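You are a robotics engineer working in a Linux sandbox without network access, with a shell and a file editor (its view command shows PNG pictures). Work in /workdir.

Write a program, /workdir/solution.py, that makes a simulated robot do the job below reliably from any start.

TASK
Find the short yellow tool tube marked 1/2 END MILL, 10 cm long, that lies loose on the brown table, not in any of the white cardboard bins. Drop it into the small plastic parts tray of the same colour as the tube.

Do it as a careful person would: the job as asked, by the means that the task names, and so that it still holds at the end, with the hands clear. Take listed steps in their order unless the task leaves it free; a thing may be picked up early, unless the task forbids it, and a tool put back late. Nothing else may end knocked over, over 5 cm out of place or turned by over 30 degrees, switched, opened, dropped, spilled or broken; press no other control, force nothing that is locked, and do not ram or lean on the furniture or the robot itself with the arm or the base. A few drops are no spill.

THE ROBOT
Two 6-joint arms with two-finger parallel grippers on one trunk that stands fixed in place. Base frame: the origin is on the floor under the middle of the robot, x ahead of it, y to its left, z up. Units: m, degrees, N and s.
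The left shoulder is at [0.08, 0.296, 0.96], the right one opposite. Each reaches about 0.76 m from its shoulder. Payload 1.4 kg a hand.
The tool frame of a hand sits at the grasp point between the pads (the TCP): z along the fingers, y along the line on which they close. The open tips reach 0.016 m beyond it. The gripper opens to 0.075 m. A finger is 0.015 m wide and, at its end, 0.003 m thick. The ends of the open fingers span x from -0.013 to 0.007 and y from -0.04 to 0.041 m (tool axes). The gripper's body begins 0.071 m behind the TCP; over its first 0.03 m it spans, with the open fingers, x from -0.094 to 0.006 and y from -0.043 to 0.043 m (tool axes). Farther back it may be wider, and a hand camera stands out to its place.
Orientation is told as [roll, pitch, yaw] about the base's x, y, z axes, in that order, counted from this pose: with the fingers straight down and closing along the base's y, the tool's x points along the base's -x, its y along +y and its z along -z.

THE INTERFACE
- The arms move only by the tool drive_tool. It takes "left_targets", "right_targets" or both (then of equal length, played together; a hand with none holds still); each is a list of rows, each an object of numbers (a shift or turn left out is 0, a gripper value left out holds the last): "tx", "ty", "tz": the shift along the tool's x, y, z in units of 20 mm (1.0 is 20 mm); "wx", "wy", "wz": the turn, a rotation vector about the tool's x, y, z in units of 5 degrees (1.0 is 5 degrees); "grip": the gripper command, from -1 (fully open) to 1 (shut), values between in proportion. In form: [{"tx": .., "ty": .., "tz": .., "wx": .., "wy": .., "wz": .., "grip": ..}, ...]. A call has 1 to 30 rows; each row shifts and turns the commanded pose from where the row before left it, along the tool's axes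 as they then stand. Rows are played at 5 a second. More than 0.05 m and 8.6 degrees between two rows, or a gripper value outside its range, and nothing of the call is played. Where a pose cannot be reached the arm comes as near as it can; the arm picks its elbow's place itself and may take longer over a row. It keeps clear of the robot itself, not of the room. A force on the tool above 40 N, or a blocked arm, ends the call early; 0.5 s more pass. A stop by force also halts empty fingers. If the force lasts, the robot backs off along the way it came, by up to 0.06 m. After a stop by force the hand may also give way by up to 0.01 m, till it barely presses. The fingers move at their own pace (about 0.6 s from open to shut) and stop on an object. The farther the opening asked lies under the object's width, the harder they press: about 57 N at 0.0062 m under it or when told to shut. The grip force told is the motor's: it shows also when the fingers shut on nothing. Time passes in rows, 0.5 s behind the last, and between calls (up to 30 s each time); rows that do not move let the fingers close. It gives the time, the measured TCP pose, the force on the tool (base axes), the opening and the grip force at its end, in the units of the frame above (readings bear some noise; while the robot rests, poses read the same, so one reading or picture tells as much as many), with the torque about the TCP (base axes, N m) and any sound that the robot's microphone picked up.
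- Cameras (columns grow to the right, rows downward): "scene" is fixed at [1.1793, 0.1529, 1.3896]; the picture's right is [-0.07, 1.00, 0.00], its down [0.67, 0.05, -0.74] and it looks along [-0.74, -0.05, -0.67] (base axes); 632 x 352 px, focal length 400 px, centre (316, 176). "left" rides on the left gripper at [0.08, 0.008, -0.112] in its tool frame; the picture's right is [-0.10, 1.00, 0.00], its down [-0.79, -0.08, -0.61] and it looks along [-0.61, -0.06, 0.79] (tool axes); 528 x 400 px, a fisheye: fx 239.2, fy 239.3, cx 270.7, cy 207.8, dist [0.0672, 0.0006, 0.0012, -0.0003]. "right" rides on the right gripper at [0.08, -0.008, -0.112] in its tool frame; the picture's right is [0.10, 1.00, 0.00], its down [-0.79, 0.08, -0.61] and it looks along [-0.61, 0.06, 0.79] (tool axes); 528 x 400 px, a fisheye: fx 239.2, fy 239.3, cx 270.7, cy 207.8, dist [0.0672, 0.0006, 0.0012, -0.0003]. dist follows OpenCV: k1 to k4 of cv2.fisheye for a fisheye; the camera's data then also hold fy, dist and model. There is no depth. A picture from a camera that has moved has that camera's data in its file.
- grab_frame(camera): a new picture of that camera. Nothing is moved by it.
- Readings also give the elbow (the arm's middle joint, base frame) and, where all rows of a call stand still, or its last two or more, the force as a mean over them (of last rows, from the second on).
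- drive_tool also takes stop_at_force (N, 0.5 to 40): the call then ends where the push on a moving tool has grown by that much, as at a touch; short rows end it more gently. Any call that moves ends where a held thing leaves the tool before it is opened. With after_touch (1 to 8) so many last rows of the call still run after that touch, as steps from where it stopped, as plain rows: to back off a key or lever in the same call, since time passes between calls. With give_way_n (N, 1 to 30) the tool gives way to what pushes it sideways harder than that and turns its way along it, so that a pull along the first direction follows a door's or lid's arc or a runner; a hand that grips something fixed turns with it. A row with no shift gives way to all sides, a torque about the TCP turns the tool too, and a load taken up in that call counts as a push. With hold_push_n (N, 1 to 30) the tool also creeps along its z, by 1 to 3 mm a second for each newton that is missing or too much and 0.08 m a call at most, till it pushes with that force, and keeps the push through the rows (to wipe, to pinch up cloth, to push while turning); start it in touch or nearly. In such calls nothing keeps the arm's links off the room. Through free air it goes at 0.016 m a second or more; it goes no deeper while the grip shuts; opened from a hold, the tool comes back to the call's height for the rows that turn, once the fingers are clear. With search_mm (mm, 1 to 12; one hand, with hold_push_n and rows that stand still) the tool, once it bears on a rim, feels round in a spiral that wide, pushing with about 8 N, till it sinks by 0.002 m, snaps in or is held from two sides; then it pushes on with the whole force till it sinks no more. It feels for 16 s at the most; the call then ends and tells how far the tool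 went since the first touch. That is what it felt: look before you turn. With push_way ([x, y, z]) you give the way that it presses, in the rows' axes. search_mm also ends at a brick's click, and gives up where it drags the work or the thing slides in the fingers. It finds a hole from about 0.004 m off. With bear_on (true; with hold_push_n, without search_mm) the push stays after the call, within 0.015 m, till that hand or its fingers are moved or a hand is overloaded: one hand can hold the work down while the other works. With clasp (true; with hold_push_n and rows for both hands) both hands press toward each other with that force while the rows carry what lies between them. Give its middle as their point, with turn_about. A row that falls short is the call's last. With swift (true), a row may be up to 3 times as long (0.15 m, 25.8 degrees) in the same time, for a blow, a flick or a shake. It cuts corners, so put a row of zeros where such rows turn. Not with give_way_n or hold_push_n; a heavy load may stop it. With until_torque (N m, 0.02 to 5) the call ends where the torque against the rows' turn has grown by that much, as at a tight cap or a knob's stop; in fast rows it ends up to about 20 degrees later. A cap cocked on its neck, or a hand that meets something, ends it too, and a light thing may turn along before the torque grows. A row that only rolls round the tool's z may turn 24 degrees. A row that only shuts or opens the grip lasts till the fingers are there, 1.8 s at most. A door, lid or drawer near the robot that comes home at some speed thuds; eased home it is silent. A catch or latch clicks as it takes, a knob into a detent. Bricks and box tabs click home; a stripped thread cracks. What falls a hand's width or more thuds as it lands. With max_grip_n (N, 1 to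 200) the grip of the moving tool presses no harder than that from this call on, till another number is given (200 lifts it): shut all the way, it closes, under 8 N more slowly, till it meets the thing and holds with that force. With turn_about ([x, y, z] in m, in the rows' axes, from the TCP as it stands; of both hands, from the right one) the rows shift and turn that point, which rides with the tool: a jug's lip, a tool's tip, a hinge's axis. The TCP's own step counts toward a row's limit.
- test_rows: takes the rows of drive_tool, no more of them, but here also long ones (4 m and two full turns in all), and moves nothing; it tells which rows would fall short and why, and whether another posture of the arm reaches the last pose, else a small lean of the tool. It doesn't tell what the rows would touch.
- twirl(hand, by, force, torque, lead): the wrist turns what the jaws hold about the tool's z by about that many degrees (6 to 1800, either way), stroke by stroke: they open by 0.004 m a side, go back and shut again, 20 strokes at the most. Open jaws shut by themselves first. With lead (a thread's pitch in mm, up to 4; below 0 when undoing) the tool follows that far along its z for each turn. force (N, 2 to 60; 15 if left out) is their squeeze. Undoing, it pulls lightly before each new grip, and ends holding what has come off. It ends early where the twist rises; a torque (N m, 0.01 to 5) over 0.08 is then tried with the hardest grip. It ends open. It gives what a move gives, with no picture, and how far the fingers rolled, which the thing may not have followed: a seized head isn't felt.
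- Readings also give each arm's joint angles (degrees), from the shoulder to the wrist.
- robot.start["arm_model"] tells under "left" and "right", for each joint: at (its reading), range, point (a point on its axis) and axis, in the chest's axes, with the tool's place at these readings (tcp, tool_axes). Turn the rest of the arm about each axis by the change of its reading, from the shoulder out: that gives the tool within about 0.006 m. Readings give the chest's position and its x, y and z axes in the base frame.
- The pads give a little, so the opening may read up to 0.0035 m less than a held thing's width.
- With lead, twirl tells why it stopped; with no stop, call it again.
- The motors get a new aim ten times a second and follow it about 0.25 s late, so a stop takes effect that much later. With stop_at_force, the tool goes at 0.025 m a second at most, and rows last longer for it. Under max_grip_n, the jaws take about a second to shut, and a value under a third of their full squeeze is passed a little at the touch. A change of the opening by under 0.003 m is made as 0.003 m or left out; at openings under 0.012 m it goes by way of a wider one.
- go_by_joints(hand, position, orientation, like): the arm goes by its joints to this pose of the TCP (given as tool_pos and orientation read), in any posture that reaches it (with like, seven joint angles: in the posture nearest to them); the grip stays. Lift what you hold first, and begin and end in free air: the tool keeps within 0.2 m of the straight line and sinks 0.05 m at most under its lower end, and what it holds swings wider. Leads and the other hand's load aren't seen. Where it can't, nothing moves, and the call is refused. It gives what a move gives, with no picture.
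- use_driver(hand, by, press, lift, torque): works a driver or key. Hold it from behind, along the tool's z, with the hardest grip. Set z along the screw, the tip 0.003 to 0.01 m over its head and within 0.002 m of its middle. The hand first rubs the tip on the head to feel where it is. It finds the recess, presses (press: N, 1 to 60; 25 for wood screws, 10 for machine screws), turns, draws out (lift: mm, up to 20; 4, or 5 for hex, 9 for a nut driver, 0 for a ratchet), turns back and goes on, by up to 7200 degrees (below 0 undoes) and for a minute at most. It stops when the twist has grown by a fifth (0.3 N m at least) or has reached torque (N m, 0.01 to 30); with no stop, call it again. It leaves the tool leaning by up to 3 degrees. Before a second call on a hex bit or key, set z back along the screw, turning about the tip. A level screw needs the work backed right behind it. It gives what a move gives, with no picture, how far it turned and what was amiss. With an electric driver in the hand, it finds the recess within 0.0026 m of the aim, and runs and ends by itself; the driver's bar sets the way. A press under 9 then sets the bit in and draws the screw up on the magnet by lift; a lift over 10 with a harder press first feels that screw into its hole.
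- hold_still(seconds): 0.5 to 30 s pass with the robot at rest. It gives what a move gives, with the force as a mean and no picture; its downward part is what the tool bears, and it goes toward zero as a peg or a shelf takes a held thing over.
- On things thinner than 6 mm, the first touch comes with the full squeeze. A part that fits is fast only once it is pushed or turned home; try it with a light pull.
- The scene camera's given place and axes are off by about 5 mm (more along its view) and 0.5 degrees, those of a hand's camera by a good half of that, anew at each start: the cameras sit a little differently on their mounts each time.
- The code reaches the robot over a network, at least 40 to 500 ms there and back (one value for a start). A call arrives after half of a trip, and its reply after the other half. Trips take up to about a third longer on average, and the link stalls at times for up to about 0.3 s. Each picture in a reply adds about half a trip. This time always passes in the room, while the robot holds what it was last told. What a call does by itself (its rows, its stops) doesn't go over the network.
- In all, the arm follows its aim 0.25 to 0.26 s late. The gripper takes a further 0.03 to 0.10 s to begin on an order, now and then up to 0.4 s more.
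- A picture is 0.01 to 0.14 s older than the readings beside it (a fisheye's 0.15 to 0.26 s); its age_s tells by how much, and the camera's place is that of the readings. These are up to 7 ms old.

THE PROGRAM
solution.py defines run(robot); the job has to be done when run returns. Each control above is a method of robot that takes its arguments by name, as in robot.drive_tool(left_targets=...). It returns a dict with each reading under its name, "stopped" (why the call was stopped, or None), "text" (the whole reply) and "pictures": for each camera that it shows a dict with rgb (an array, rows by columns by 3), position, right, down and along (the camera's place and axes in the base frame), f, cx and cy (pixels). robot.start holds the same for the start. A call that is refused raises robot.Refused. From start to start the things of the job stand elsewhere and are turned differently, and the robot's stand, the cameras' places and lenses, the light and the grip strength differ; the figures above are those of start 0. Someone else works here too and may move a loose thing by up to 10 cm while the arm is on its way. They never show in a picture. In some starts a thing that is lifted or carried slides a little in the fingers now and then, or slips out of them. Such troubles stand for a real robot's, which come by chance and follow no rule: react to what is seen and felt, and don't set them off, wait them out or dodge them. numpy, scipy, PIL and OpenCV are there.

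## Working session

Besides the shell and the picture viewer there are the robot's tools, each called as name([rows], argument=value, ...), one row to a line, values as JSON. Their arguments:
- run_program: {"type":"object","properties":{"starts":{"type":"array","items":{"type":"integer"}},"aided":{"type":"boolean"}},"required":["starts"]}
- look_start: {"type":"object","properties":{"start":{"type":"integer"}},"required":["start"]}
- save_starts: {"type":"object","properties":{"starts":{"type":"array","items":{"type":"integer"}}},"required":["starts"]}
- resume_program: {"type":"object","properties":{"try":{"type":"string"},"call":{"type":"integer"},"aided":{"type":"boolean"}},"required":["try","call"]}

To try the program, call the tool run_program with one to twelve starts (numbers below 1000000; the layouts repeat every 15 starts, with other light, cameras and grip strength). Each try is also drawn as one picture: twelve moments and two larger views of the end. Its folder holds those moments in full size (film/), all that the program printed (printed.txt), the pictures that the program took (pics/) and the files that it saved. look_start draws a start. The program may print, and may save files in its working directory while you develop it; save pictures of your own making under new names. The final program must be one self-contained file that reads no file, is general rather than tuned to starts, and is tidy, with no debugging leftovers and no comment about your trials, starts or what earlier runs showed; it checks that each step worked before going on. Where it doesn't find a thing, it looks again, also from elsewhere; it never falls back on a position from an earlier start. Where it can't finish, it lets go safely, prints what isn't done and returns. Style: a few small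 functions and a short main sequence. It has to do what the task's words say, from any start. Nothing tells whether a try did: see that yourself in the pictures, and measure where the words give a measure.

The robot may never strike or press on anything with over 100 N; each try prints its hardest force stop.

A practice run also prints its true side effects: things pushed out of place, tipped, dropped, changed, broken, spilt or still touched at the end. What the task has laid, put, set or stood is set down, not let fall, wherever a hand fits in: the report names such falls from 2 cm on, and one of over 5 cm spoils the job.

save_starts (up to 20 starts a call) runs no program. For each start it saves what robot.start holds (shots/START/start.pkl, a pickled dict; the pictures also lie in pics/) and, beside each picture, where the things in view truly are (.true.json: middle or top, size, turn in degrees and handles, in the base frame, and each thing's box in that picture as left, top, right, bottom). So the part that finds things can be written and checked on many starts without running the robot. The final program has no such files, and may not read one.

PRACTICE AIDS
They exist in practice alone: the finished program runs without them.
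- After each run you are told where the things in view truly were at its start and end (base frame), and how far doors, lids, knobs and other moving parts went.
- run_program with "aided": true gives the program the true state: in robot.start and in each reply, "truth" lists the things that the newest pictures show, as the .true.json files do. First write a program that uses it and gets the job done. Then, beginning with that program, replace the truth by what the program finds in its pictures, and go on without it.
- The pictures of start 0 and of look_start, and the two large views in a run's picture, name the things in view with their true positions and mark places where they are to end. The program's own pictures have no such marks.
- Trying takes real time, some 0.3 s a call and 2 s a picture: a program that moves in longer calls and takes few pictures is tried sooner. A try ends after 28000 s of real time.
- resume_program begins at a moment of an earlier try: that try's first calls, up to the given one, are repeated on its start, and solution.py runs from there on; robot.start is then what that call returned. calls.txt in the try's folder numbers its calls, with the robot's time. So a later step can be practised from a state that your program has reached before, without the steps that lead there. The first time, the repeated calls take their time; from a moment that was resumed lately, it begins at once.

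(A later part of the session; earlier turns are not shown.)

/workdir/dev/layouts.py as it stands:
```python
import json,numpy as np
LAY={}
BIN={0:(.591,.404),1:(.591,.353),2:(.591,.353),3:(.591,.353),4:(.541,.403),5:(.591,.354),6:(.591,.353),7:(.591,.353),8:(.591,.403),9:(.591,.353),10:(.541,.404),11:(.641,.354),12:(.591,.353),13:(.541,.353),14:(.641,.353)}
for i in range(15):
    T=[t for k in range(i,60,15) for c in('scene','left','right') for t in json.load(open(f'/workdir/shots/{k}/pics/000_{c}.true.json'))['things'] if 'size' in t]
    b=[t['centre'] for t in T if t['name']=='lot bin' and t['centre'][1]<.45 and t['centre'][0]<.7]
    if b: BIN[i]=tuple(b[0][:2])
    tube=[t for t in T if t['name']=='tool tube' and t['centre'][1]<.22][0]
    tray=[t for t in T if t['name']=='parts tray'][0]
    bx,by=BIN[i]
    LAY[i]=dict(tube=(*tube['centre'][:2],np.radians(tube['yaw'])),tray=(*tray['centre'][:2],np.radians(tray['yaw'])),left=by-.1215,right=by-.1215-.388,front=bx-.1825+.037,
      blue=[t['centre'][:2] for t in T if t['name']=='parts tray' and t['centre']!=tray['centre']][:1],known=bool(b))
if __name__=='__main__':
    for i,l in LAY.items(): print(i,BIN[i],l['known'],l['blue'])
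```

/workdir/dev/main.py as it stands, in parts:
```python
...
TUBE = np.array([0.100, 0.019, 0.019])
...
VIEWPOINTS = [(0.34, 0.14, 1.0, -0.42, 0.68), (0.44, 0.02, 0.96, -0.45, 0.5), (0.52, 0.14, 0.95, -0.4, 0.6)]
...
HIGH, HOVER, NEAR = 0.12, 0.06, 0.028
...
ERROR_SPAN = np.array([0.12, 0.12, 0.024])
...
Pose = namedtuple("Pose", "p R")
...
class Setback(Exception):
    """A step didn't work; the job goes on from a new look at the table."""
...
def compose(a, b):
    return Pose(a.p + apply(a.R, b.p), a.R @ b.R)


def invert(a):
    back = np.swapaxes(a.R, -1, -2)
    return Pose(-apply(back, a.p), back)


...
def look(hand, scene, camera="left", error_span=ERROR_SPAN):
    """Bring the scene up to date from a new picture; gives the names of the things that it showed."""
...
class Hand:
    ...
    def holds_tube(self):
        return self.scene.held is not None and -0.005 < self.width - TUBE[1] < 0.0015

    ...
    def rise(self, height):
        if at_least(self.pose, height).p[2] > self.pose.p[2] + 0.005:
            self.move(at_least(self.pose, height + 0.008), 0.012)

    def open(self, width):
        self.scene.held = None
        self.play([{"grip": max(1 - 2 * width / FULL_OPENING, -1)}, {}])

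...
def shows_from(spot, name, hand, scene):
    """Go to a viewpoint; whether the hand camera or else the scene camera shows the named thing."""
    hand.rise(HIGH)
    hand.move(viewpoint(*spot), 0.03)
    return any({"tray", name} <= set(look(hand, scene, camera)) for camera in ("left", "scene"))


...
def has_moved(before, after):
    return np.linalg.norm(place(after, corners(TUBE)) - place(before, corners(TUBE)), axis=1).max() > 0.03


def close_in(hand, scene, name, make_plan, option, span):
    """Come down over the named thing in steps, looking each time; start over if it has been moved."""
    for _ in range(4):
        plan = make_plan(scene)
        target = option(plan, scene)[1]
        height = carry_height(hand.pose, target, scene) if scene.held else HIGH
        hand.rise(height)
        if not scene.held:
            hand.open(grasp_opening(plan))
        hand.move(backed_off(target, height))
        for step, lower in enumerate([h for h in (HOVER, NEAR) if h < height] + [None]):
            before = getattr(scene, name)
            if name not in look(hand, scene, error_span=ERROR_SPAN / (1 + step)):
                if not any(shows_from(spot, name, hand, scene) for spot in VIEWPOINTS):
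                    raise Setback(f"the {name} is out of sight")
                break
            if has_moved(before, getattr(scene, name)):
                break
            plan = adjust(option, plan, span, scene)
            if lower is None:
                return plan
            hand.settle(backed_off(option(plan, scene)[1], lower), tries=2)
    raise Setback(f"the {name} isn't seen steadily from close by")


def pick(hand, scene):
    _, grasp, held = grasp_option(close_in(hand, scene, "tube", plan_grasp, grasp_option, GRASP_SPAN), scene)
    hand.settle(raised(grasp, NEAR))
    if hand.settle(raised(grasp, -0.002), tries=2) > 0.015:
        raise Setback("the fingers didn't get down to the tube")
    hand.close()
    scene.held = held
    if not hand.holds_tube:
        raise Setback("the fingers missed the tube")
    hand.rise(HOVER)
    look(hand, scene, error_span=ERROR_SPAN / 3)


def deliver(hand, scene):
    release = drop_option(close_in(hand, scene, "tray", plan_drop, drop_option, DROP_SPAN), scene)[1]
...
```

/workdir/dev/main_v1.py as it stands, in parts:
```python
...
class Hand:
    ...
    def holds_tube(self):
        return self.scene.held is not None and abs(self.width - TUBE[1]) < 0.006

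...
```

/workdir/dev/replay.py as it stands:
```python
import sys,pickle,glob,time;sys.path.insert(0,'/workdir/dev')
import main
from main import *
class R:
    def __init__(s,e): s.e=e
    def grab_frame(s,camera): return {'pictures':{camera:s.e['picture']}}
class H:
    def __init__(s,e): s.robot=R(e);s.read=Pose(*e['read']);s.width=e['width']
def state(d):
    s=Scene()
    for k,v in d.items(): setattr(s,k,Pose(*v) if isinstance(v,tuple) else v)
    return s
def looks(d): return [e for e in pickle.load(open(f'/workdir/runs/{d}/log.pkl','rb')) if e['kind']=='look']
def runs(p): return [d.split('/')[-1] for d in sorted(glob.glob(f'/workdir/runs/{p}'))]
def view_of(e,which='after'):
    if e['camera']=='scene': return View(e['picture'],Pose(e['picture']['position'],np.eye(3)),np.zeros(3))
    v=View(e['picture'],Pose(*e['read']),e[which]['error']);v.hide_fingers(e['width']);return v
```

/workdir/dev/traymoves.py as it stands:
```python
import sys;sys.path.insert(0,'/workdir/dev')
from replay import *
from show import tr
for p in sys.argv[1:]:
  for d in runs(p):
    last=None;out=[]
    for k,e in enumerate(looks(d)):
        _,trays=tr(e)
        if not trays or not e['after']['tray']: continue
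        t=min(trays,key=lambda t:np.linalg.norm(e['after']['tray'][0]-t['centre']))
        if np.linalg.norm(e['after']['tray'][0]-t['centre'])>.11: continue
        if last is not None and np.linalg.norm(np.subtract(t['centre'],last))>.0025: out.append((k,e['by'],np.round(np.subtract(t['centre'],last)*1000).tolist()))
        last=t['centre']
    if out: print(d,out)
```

run_program(starts=[50,45,57,61,66,69], aided=true)

```text
start 50: the program ran to its end; ended at 182 s after 97 calls; force stops 0; side effects: none; picture: runs/015_start50/film.png
truly, at the start (base frame, m): tool tube middle [0.549, 0.152, 0.749], turned -111.0 degrees; parts tray middle [0.581, -0.083, 0.755], turned -57.0 degrees; tool tube middle [0.527, 0.515, 0.759], turned -4.0 degrees; end mill middle [0.503, 0.594, 0.75], turned -1.0 degrees; tool tube middle [0.531, 0.563, 0.753], turned 7.0 degrees; tool tube middle [0.504, 0.633, 0.756], turned -168.0 degrees; tool tube middle [0.533, 0.377, 0.753], turned -177.0 degrees; tool tube middle [0.522, 0.687, 0.759], turned 8.0 degrees; tool tube middle [0.623, 0.446, 0.756], turned 0.0 degrees; lot bin middle [0.591, 0.353, 0.838], turned -90.0 degrees; lot bin middle [0.595, 0.602, 0.838], turned -90.0 degrees; drill bit middle [0.62, 0.413, 0.747], turned -176.0 degrees; drill bit middle [0.596, 0.312, 0.748], turned -176.0 degrees
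truly, at the end (base frame, m): tool tube middle [0.585, -0.083, 0.752], turned 123.0 degrees; parts tray middle [0.581, -0.083, 0.755], turned -57.0 degrees; flange nut middle [0.823, 0.03, 0.751], turned -70.0 degrees; flange nut middle [0.823, 0.07, 0.751], turned -90.0 degrees; tool tube middle [0.62, 0.27, 0.756], turned 3.0 degrees; parts tray middle [0.843, 0.03, 0.755], turned -90.0 degrees; flange nut middle [0.863, -0.01, 0.751], turned 10.0 degrees; flange nut middle [0.863, 0.03, 0.751], turned -10.0 degrees; flange nut middle [0.863, 0.07, 0.751], turned -30.0 degrees; drill bit middle [0.596, 0.312, 0.748], turned -176.0 degrees; lot bin middle [0.591, 0.353, 0.838], turned -90.0 degrees; tool tube middle [0.533, 0.377, 0.753], turned -177.0 degrees
SAB 3 [-15. -78.   0.] 0
SAB wall [0.583 0.162 0.75 ] 0.96 0.014
Done: the tube lies in the yellow tray.
clock 181.1 looks 25

start 45: the program ran to its end; ended at 723 s after 384 calls; force stops 0; side effects: none; picture: runs/015_start45/film.png
truly, at the start (base frame, m): tool tube middle [0.513, 0.188, 0.749], turned -18.0 degrees; parts tray middle [0.762, 0.06, 0.755], turned 150.0 degrees; tool tube middle [0.533, 0.427, 0.753], turned -177.0 degrees; drill bit middle [0.595, 0.363, 0.748], turned -176.0 degrees; tool tube middle [0.62, 0.32, 0.756], turned 3.0 degrees; lot bin middle [0.591, 0.404, 0.838], turned -90.0 degrees; drill bit middle [0.62, 0.463, 0.747], turned -176.0 degrees; tool tube middle [0.527, 0.565, 0.759], turned -4.0 degrees; tool tube middle [0.623, 0.496, 0.756], turned 0.0 degrees; tool tube middle [0.531, 0.614, 0.753], turned 7.0 degrees; end mill middle [0.503, 0.644, 0.75], turned -1.0 degrees
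truly, at the end (base frame, m): tool tube middle [0.753, -0.018, 0.749], turned -53.0 degrees; parts tray middle [0.765, 0.064, 0.755], turned 149.0 degrees; horizontal mill emergency stop middle [0.338, -0.5, 1.22], slid to 0.0 (shut 0.0, open 0.008); tool tube middle [0.62, 0.32, 0.756], turned 3.0 degrees; drill bit middle [0.595, 0.363, 0.748], turned -176.0 degrees; tool tube middle [0.533, 0.427, 0.753], turned -177.0 degrees; lot bin middle [0.591, 0.404, 0.838], turned -90.0 degrees
truly, parts that move: horizontal mill emergency stop slides from 0 (shut) to 8 (open) mm: 0 at the start, 0 to 0 on the way, 0 at the end
Setback: the fingers missed the tube.
Setback: the fingers missed the tube.
SAB 3 [ -4. -76.   0.] 0
Setback: the tube isn't seen steadily from close by.
Setback: the tube isn't seen steadily from close by.
Setback: the tube isn't seen steadily from close by.
Setback: the tube isn't seen steadily from close by.
Setback: the tube isn't seen steadily from close by.
Setback: the tube isn't seen steadily from close by.
Setback: the tube isn't seen steadily from close by.
Not done: the tube still lies outside the yellow tray.
clock 722.8 looks 138

start 57: the program ran to its end; ended at 147 s after 87 calls; force stops 0; side effects: none; picture: runs/015_start57/film.png
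truly, at the start (base frame, m): tool tube middle [0.62, 0.056, 0.749], turned -162.0 degrees; parts tray middle [0.655, -0.095, 0.755], turned 9.0 degrees; tool tube middle [0.62, 0.27, 0.756], turned 3.0 degrees; drill bit middle [0.596, 0.312, 0.748], turned -176.0 degrees; tool tube middle [0.533, 0.377, 0.753], turned -177.0 degrees; lot bin middle [0.591, 0.353, 0.838], turned -90.0 degrees
truly, at the end (base frame, m): tool tube middle [0.665, -0.11, 0.752], turned -171.0 degrees; parts tray middle [0.66, -0.116, 0.755], turned 6.0 degrees; flange nut middle [0.811, -0.01, 0.751], turned -50.0 degrees; flange nut middle [0.811, 0.03, 0.751], turned -70.0 degrees; flange nut middle [0.811, 0.07, 0.751], turned -90.0 degrees; parts tray middle [0.831, 0.03, 0.755], turned -90.0 degrees; flange nut middle [0.851, -0.01, 0.751], turned 10.0 degrees; flange nut middle [0.851, 0.03, 0.751], turned -10.0 degrees; flange nut middle [0.851, 0.07, 0.751], turned -30.0 degrees; tool tube middle [0.62, 0.27, 0.756], turned 3.0 degrees; drill bit middle [0.596, 0.312, 0.748], turned -176.0 degrees; lot bin middle [0.591, 0.353, 0.838], turned -90.0 degrees
truly, parts that move: horizontal mill emergency stop slides from 0 (shut) to 8 (open) mm: 0 at the start, 0 to 0 on the way, 0 at the end
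SAB 3 [-19.  69.   0.] 0
SAB wall [0.589 0.15  0.75 ] 0.85 0.026
Done: the tube lies in the yellow tray.
clock 147.1 looks 22

start 61: the program ran to its end; ended at 163 s after 92 calls; force stops 0; side effects: none; picture: runs/015_start61/film.png
truly, at the start (base frame, m): tool tube middle [0.628, 0.175, 0.749], turned -12.0 degrees; parts tray middle [0.574, -0.045, 0.755], turned -116.0 degrees; tool tube middle [0.527, 0.515, 0.759], turned -4.0 degrees; end mill middle [0.503, 0.594, 0.75], turned -1.0 degrees; tool tube middle [0.504, 0.633, 0.756], turned -168.0 degrees; tool tube middle [0.531, 0.563, 0.753], turned 7.0 degrees; tool tube middle [0.533, 0.377, 0.753], turned -177.0 degrees; tool tube middle [0.522, 0.687, 0.759], turned 8.0 degrees; tool tube middle [0.623, 0.446, 0.756], turned 0.0 degrees; lot bin middle [0.591, 0.353, 0.838], turned -90.0 degrees; lot bin middle [0.595, 0.602, 0.838], turned -90.0 degrees; drill bit middle [0.62, 0.413, 0.747], turned -176.0 degrees; drill bit middle [0.596, 0.312, 0.748], turned -176.0 degrees
truly, at the end (base frame, m): tool tube middle [0.605, -0.054, 0.752], turned 65.0 degrees; parts tray middle [0.574, -0.045, 0.755], turned -116.0 degrees; tool tube middle [0.62, 0.27, 0.756], turned 3.0 degrees; flange nut middle [0.846, -0.01, 0.751], turned -50.0 degrees; flange nut middle [0.846, 0.03, 0.751], turned -70.0 degrees; flange nut middle [0.846, 0.07, 0.751], turned -90.0 degrees; drill bit middle [0.596, 0.312, 0.748], turned -176.0 degrees; parts tray middle [0.866, 0.03, 0.755], turned -90.0 degrees; flange nut middle [0.886, -0.01, 0.751], turned 10.0 degrees; flange nut middle [0.886, 0.03, 0.751], turned -10.0 degrees; flange nut middle [0.886, 0.07, 0.751], turned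 -30.0 degrees; lot bin middle [0.591, 0.353, 0.838], turned -90.0 degrees; tool tube middle [0.533, 0.377, 0.753], turned -177.0 degrees; drill bit middle [0.62, 0.413, 0.747], turned -176.0 degrees
SAB 3 [-4. 78.  0.] 0
SAB wall [0.506 0.172 0.75 ] -0.93 0.02
CUT None ['left hand out of reach, approached as far as the arm can: row 2 (row 2: joint 4 at its end (1 is at the shoulder); short by 0.01 m and 5.0 degrees)']
Done: the tube lies in the yellow tray.
clock 162.4 looks 26

start 66: the program ran to its end; ended at 89 s after 58 calls; force stops 0; side effects: tool tube on the floor; picture: runs/015_start66/film.png
truly, at the start (base frame, m): tool tube middle [0.568, 0.105, 0.749], turned 131.0 degrees; parts tray middle [0.558, -0.071, 0.755], turned -9.0 degrees; tool tube middle [0.533, 0.377, 0.753], turned -177.0 degrees; drill bit middle [0.596, 0.312, 0.748], turned -176.0 degrees; tool tube middle [0.62, 0.27, 0.756], turned 3.0 degrees; lot bin middle [0.591, 0.353, 0.838], turned -90.0 degrees; drill bit middle [0.62, 0.413, 0.747], turned -176.0 degrees; tool tube middle [0.527, 0.515, 0.759], turned -4.0 degrees; tool tube middle [0.623, 0.446, 0.756], turned 0.0 degrees
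truly, at the end (base frame, m): tool tube middle [0.377, -0.235, 0.009], turned -38.0 degrees; parts tray middle [0.559, -0.072, 0.755], turned -10.0 degrees; flange nut middle [0.796, -0.01, 0.751], turned -50.0 degrees; flange nut middle [0.796, 0.03, 0.751], turned -70.0 degrees; flange nut middle [0.796, 0.07, 0.751], turned -90.0 degrees; parts tray middle [0.816, 0.03, 0.755], turned -90.0 degrees; flange nut middle [0.836, -0.01, 0.751], turned 10.0 degrees; flange nut middle [0.836, 0.03, 0.751], turned -10.0 degrees; tool tube middle [0.62, 0.27, 0.756], turned 3.0 degrees; flange nut middle [0.836, 0.07, 0.751], turned -30.0 degrees; drill bit middle [0.596, 0.312, 0.748], turned -176.0 degrees; lot bin middle [0.591, 0.353, 0.838], turned -90.0 degrees; tool tube middle [0.533, 0.377, 0.753], turned -177.0 degrees
truly, parts that move: horizontal mill emergency stop slides from 0 (shut) to 8 (open) mm: 0 at the start, 0 to 0 on the way, 0 at the end
SAB 1 [-80.  20.   0.] 0
Not done: the tube or the yellow tray is nowhere to be seen.
clock 88.3 looks 25

start 69: the program ran to its end; ended at 178 s after 106 calls; force stops 0; side effects: none; picture: runs/015_start69/film.png
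truly, at the start (base frame, m): tool tube middle [0.494, 0.155, 0.749], turned -91.0 degrees; parts tray middle [0.596, 0.006, 0.755], turned -63.0 degrees; tool tube middle [0.533, 0.377, 0.753], turned -177.0 degrees; drill bit middle [0.596, 0.312, 0.748], turned -176.0 degrees; tool tube middle [0.62, 0.27, 0.756], turned 3.0 degrees; lot bin middle [0.591, 0.353, 0.838], turned -90.0 degrees; tool tube middle [0.527, 0.515, 0.759], turned -4.0 degrees; drill bit middle [0.62, 0.413, 0.747], turned -176.0 degrees; tool tube middle [0.623, 0.446, 0.756], turned 0.0 degrees
truly, at the end (base frame, m): tool tube middle [0.59, 0.002, 0.752], turned -66.0 degrees; parts tray middle [0.596, 0.004, 0.755], turned -63.0 degrees; flange nut middle [0.799, 0.03, 0.751], turned -70.0 degrees; tool tube middle [0.62, 0.271, 0.756], turned 3.0 degrees; flange nut middle [0.799, -0.01, 0.751], turned -50.0 degrees; flange nut middle [0.799, 0.07, 0.751], turned -90.0 degrees; parts tray middle [0.819, 0.03, 0.755], turned -90.0 degrees; flange nut middle [0.839, 0.03, 0.751], turned -10.0 degrees; drill bit middle [0.595, 0.313, 0.748], turned -176.0 degrees; flange nut middle [0.839, -0.01, 0.751], turned 10.0 degrees; flange nut middle [0.839, 0.07, 0.751], turned -30.0 degrees; lot bin middle [0.591, 0.354, 0.838], turned -90.0 degrees; tool tube middle [0.533, 0.378, 0.753], turned -177.0 degrees; drill bit middle [0.62, 0.414, 0.747], turned -176.0 degrees; tool tube middle [0.623, 0.446, 0.756], turned 0.0 degrees; small carton middle [0.887, 0.298, 0.76], turned 38.0 degrees
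SAB 1 [-73.   8.   0.] 0
Setback: the fingers didn't get down to the tube.
SAB wall [0.546 0.183 0.75 ] 0.5 0.018
Done: the tube lies in the yellow tray.
clock 177.5 looks 28
```

```bash
cd /workdir && python dev/show.py d 015_start45 | cut -c1-112 | sed -n '1,75p' | grep -v "drive [0-9]* .* 0.04[0-9]* $" ; python dev/traymoves.py '015*'; python dev/show.py s 015_start45 2 3 4 5 9 10 22 23 24 25 26 27
```

```text
== 015_start45
     drive 0 2.6 [354. 276. 961.] [ 0. -0. -0.] F [ 0.  0. -0.] 0.075 
     drive 12 5.7 [ 341.  141. 1000.] [ -0. -39. -24.] F [ 2. -0.  2.] 0.075 
 0 <genex left  z260 w75 err[-1. -2.  2.] wall -14 tray(-5 -10 0|-1) tube(2 -12 0|0) blue
 1 close_ left  z137 w44 err[-1. -2.  3.] wall -14 tray(3 0 0|-1) tube(9 -2 0|0) blue
 2 close_ left  z 77 w44 err[-1. -2.  1.] wall -14 tube(11 -1 0|0) blue
 3 close_ left  z141 w47 err[-1. -2.  0.] wall -2 tube(7 -2 0|0)
 4 close_ left  z 76 w47 err[-1. -2. -2.] wall -2 tube(10 1 0|0) blue
 5 close_ left  z 42 w47 err[-1. -2. -2.] wall -2 tube(11 2 0|0) blue
     drive 3 36.2 [561. 229. 766.] [ 27. -28. -26.] F [-5. -0.  9.] 0.021 
     drive 2 37.5 [561. 231. 766.] [ 27. -28. -26.] F [-4. -1.  9.] 0.0357 
     drive 14 41.0 [559. 231. 873.] [ 26. -26. -26.] F [ 3. -2. -2.] 0.036 
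     drive 10 43.6 [ 346.  138. 1000.] [  0. -42. -24.] F [ 2. -1.  2.] 0.036 
 6 <genex left  z259 w36 err[-2. -2. -0.] wall -8 tray(-6 -7 0|-1) tube(4 -8 0|-1) blue
 7 close_ left  z140 w47 err[-2. -2. -1.] wall 4 tube(8 4 0|0)
 8 close_ left  z 77 w47 err[-2. -2. -2.] wall 4 tube(9 4 0|1) blue
 9 close_ left  z 46 w47 err[-2. -2. -3.] wall 4 tube(10 3 0|0)
     drive 3 62.1 [561. 237. 764.] [ 23. -26. -20.] F [-3. -0.  9.] 0.0211 
     drive 2 63.4 [561. 239. 765.] [ 23. -26. -21.] F [-2. -0. 10.] 0.0357 
     drive 14 66.9 [559. 239. 874.] [ 23. -25. -20.] F [ 4. -1. -1.] 0.0361 
     drive 10 69.6 [345. 140. 998.] [ -1. -43. -23.] F [ 2. -1.  1.] 0.0361 
10 <genex left  z258 w36 err[-3. -3. -3.] wall -4 tray(-6 -6 0|-1) tube(5 -5 0|-1) blue
11 close_ left  z138 w47 err[-3. -3. -4.] wall 6 tube(9 6 0|0)
12 close_ left  z 74 w47 err[-3. -3. -4.] wall 6 tube(10 6 0|0)
13 close_ left  z 43 w47 err[-3. -3. -4.] wall 6 tube(11 4 0|0)
     drive 3 88.4 [573. 245. 766.] [ 25. -28. -19.] F [-4. -2.  9.] 0.0199 
     drive 9 90.9 [568. 245. 808.] [ 25. -26. -19.] F [ 2. -0. -4.] 0.0187 
14 pick   left  z 67 w18 err[-3. -3. -4.] wall 6 HELD-tilt 2/None
     drive 7 93.5 [564. 246. 866.] [ 24. -24. -19.] F [ 1. -1. -2.] 0.0187 
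     drive 13 96.8 [710.  68. 920.] [ 15. -65. -38.] F [-8.  4.  0.] 0.0187 
15 close_ left  z180 w18 err[-3. -4. 12.] wall 6 tray(-6 4 0|-1) held(9 -2 3|0)tilt 33/36 blue
     drive 8 99.7 [735.  60. 880.] [ 18. -68. -42.] F [-9.  3.  0.] 0.0186 
     drive 2 100.8 [735.  64. 874.] [ 18. -67. -41.] F [ 3. -1. -0.] 0.0186 
16 close_ left  z134 w18 err[-2. -4. 15.] wall 6 tray(2 5 0|-1) held(9 1 1|0)tilt 36/38 blue
     drive 5 103.0 [754.  63. 855.] [ 19. -67. -42.] F [-10.   3.   0.] 0.0186 
     drive 2 104.0 [755.  62. 853.] [ 19. -67. -42.] F [-4.  1.  0.] 0.0186 
17 close_ left  z113 w18 err[-2. -3. 17.] wall 6 tray(9 2 0|0) held(12 -1 1|0)tilt 36/38 blue
     drive 3 105.9 [749.  63. 848.] [ 16. -64. -40.] F [-0.  0. -2.] 0.0186 
     drive 5 107.6 [716.  -3. 846.] [ 18. -65. -41.] F [ 8. -4. -2.] 0.0186 
     drive 4 109.1 [720.  -4. 861.] [ 20. -68. -42.] F [ 9. -4. -3.] 0.0186 
     drive 2 110.3 [720.  -4. 860.] [ 20. -68. -42.] F [ 2. -0. -2.] 0.0356 
     drive 2 111.4 [720.  -4. 860.] [ 20. -68. -42.] F [ 0.  1. -3.] 0.0356 
     drive 3 112.7 [718.  -3. 888.] [ 19. -67. -41.] F [-1.  1. -2.] 0.0356 
     drive 2 113.8 [718.  -3. 897.] [ 19. -67. -41.] F [ 2. -0. -1.] 0.0356 
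     drive 16 117.7 [ 343.  138. 1018.] [ -1. -43. -23.] F [ 2. -1.  2.] 0.0356 
18 <genex left  z277 w35 err[-4.  0. 20.] wall -2 tray- tube- blue
19 close_ left  z163 w47 err[-3.  0. 19.] wall -2 tray- tube-
015_start57 [(7, '<genexpr>', [4.0, -17.0, 0.0]), (11, 'pick', [1.0, -4.0, 0.0])]
```

View /tmp/m0.png

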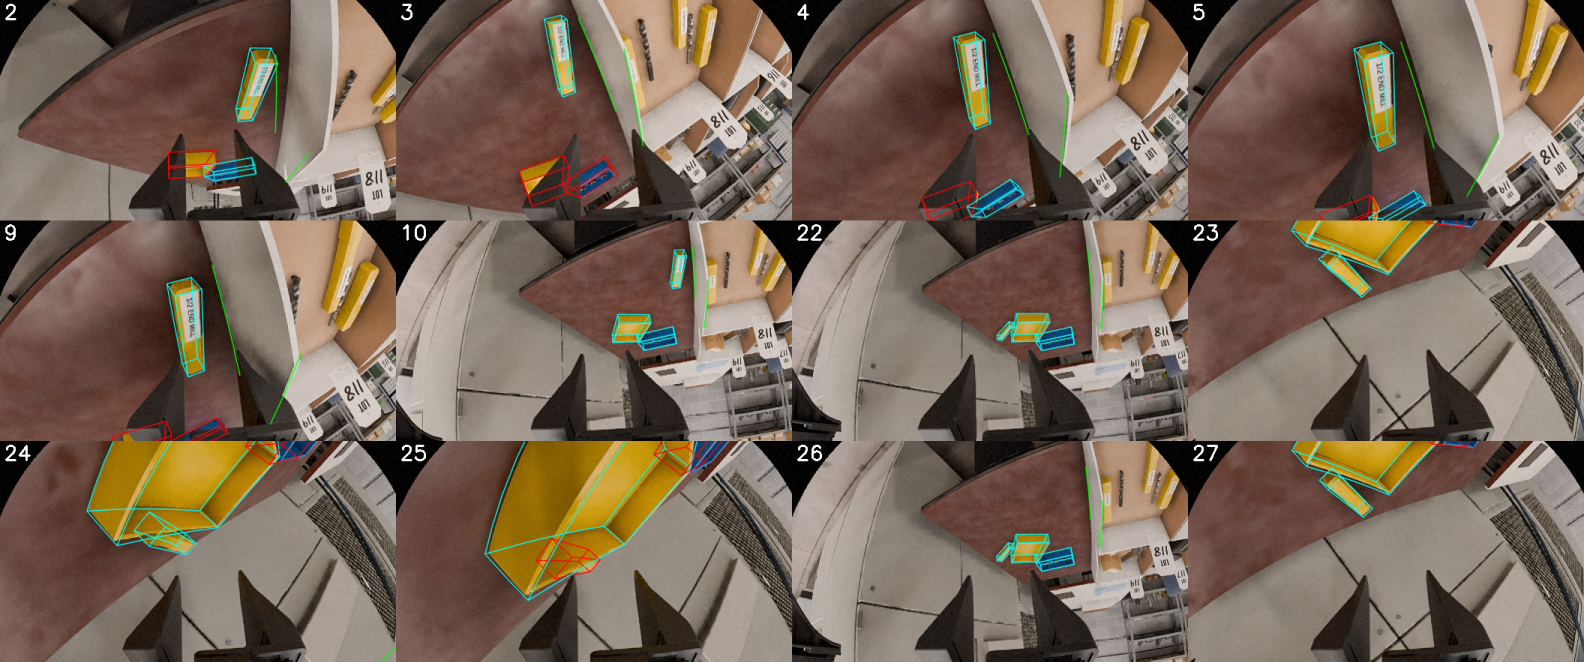

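```bash
cd /workdir && python - <<'E'
p='dev/main.py';s=open(p).read()
def rep(a,b):
    global s
    assert s.count(a)==1,(s.count(a),a)
    s=s.replace(a,b)
rep("-0.005 < self.width - TUBE[1] < 0.0015","abs(self.width - TUBE[1]) < 0.006")
rep('''    hand.rise(HOVER)
    look(hand, scene, error_span=ERROR_SPAN / 3)
''','''    hand.rise(HOVER)
    if hand.width > TUBE[1] + 0.0015:
        raise Setback("the fingers hold more than the tube")
    look(hand, scene, error_span=ERROR_SPAN / 3)
''')
rep('''start over if it has been moved."""
    for _ in range(4):''','''start over if it is gone or has been moved."""
    only_hidden = False
    for _ in range(4):''')
rep('''            if name not in look(hand, scene, error_span=ERROR_SPAN / (1 + step)):
                if not any(shows_from(spot, name, hand, scene) for spot in VIEWPOINTS):
                    raise Setback(f"the {name} is out of sight")
                break
''','''            if name not in look(hand, scene, error_span=ERROR_SPAN / (1 + step)) and not (step and only_hidden):
                if not any(shows_from(spot, name, hand, scene) for spot in VIEWPOINTS):
                    raise Setback(f"the {name} is out of sight")
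                only_hidden = not has_moved(before, getattr(scene, name))
                break
''')
open(p,'w').write(s)
E
cat > dev/heldstats.py <<'E'
import sys;sys.path.insert(0,'/workdir/dev')
from replay import *
out=[];n=0
for p in sys.argv[1:]:
  for d in runs(p):
    for k,e in enumerate(looks(d)):
        n+=e['by']=='pick'
        if 'held' in e['found']:
            a,b=Pose(*e['before']['held']),Pose(*e['after']['held']);c=compose(invert(a),b)
            out.append('%s/%d%s:%d,%d,%d°'%(d[1:3]+'_'+d.split('start')[1],k,e['by'][0],c.p[0]*1000,c.p[2]*1000,np.degrees(np.arcsin(c.R[2,0]))))
print(n,'picks;',' '.join(out))
E
python dev/heldstats.py '009*' '01*'; python dev/show.py d 015_start61 | tail -22 | cut -c1-125
```

```text
68 picks; 09_17/8p:-1,-1,0° 09_19/6p:5,1,0° 09_20/9p:0,0,0° 09_21/7p:-11,-5,-15° 09_23/7p:0,0,0° 09_24/7p:-1,0,0° 09_25/6p:-2,-4,-2° 09_26/6p:-8,-9,-18° 09_28/6p:-1,0,0° 10_27/4p:-5,-6,-8° 10_29/4p:0,0,0° 10_31/7p:0,0,-2° 10_32/4p:-6,-1,-1° 10_34/4p:0,-1,0° 10_35/4p:0,1,-1° 10_37/6p:0,0,-2° 10_38/4p:-1,0,-1° 11_39/4p:0,0,-1° 11_40/4p:-2,-3,-1° 11_41/15p:-2,0,-2° 11_42/4p:-2,0,-1° 11_43/4p:-1,3,-5° 11_44/6p:-6,0,-1° 11_5/4p:-3,1,-2° 11_7/8p:-1,1,-1° 12_41/4p:-2,-1,-1° 13_46/7p:-3,-1,-1° 13_47/6p:-6,-4,-3° 13_52/4p:2,1,0° 13_56/4p:-1,1,-3° 13_58/4p:-1,0,0° 14_47/4p:-1,-2,0° 14_48/11p:0,0,0° 14_50/4p:1,1,-2° 14_53/4p:0,0,-3° 14_55/4p:-5,-1,-2° 15_45/14p:-9,-10,-4° 15_50/7p:2,1,-2° 15_50/19p:-2,0,-2° 15_57/4p:-4,0,-1° 15_57/16p:-2,0,-2° 15_61/6p:4,3,-2° 15_61/13p:1,3,-1° 15_69/6p:-3,3,-4° 15_69/22p:-6,0,-3°
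     drive 7 128.8 [496. 185. 898.] [ -4.   0. -59.] F [-7.  2. -2.] 0.0185 
     drive 28 129.8 [496. 180. 897.] [ -3.  -0. -54.] F [-7.  3. -2.] 0.0185 
19 close_ left  z157 w18 err[-2.  1. 11.] wall 7 held(-7 9 -5|5)tilt 0/177
     drive 16 134.0 [ 339.  141. 1007.] [ -3. -38. -22.] F [ 4. -1.  2.] 0.0185 
20 <genex left  z266 w18 err[-2.  1. 12.] wall 9 tray(-6 17 0|4) held(-9 5 -14|5)tilt 38/143 blue
     drive 20 139.2 [568. -26. 846.] [-17.  10.  76.] F [-8.  5. -2.] 0.0185 
21 close_ left  z106 w18 err[-2.  1. 12.] wall 9 tray(4 4 0|4) held(0 -6 -2|5)tilt 7/160 blue
     drive 6 141.6 [576. -42. 815.] [-18.  11.  75.] F [-11.   5.  -0.] 0.0185 
22 close_ left  z 75 w18 err[-2.  1. 12.] wall 9 tray(4 3 0|4) held(0 -6 -2|5)tilt 7/159 blue
     drive 2 143.2 [576. -44. 804.] [-19.  12.  76.] F [ 6. -2. -1.] 0.0185 
     drive 3 144.4 [577. -45. 809.] [-19.  11.  76.] F [ 1. -1. -3.] 0.0185 
     drive 2 145.5 [579. -46. 818.] [-20.  11.  76.] F [ 1. -0. -3.] 0.0185 
     drive 5 147.2 [581. -46. 800.] [-21.  12.  75.] F [ 5. -1. -1.] 0.0185 
     drive 3 148.4 [581. -46. 797.] [-21.  11.  75.] F [0. 0. 1.] 0.0185 
     drive 2 149.7 [581. -46. 797.] [-21.  11.  75.] F [-4.  2.  2.] 0.0365 
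     drive 2 150.7 [581. -46. 797.] [-21.  11.  75.] F [-4.  1.  1.] 0.0365 
     drive 10 153.4 [577. -44. 889.] [-21.  11.  75.] F [-1.  1. -1.] 0.0365 
     drive 19 157.8 [ 343.  136. 1012.] [ -4. -39. -21.] F [ 3. -1.  2.] 0.0365 
23 <genex left  z271 w36 err[-3.  2.  9.] wall 11 tray(-1 15 0|3) blue
24 <genex scene z271 w36 err[-3.  2.  9.] wall 15 tray(-4 16 0|0)
     drive 15 162.4 [534.  -4. 894.] [ -4. -28. -30.] F [-8.  5. -1.] 0.0365 
25 survey left  z153 w36 err[-3.  2.  7.] wall 15 tray(-2 3 0|3) blue CONTENT tex[ 15.  48.  82. 103.]
```

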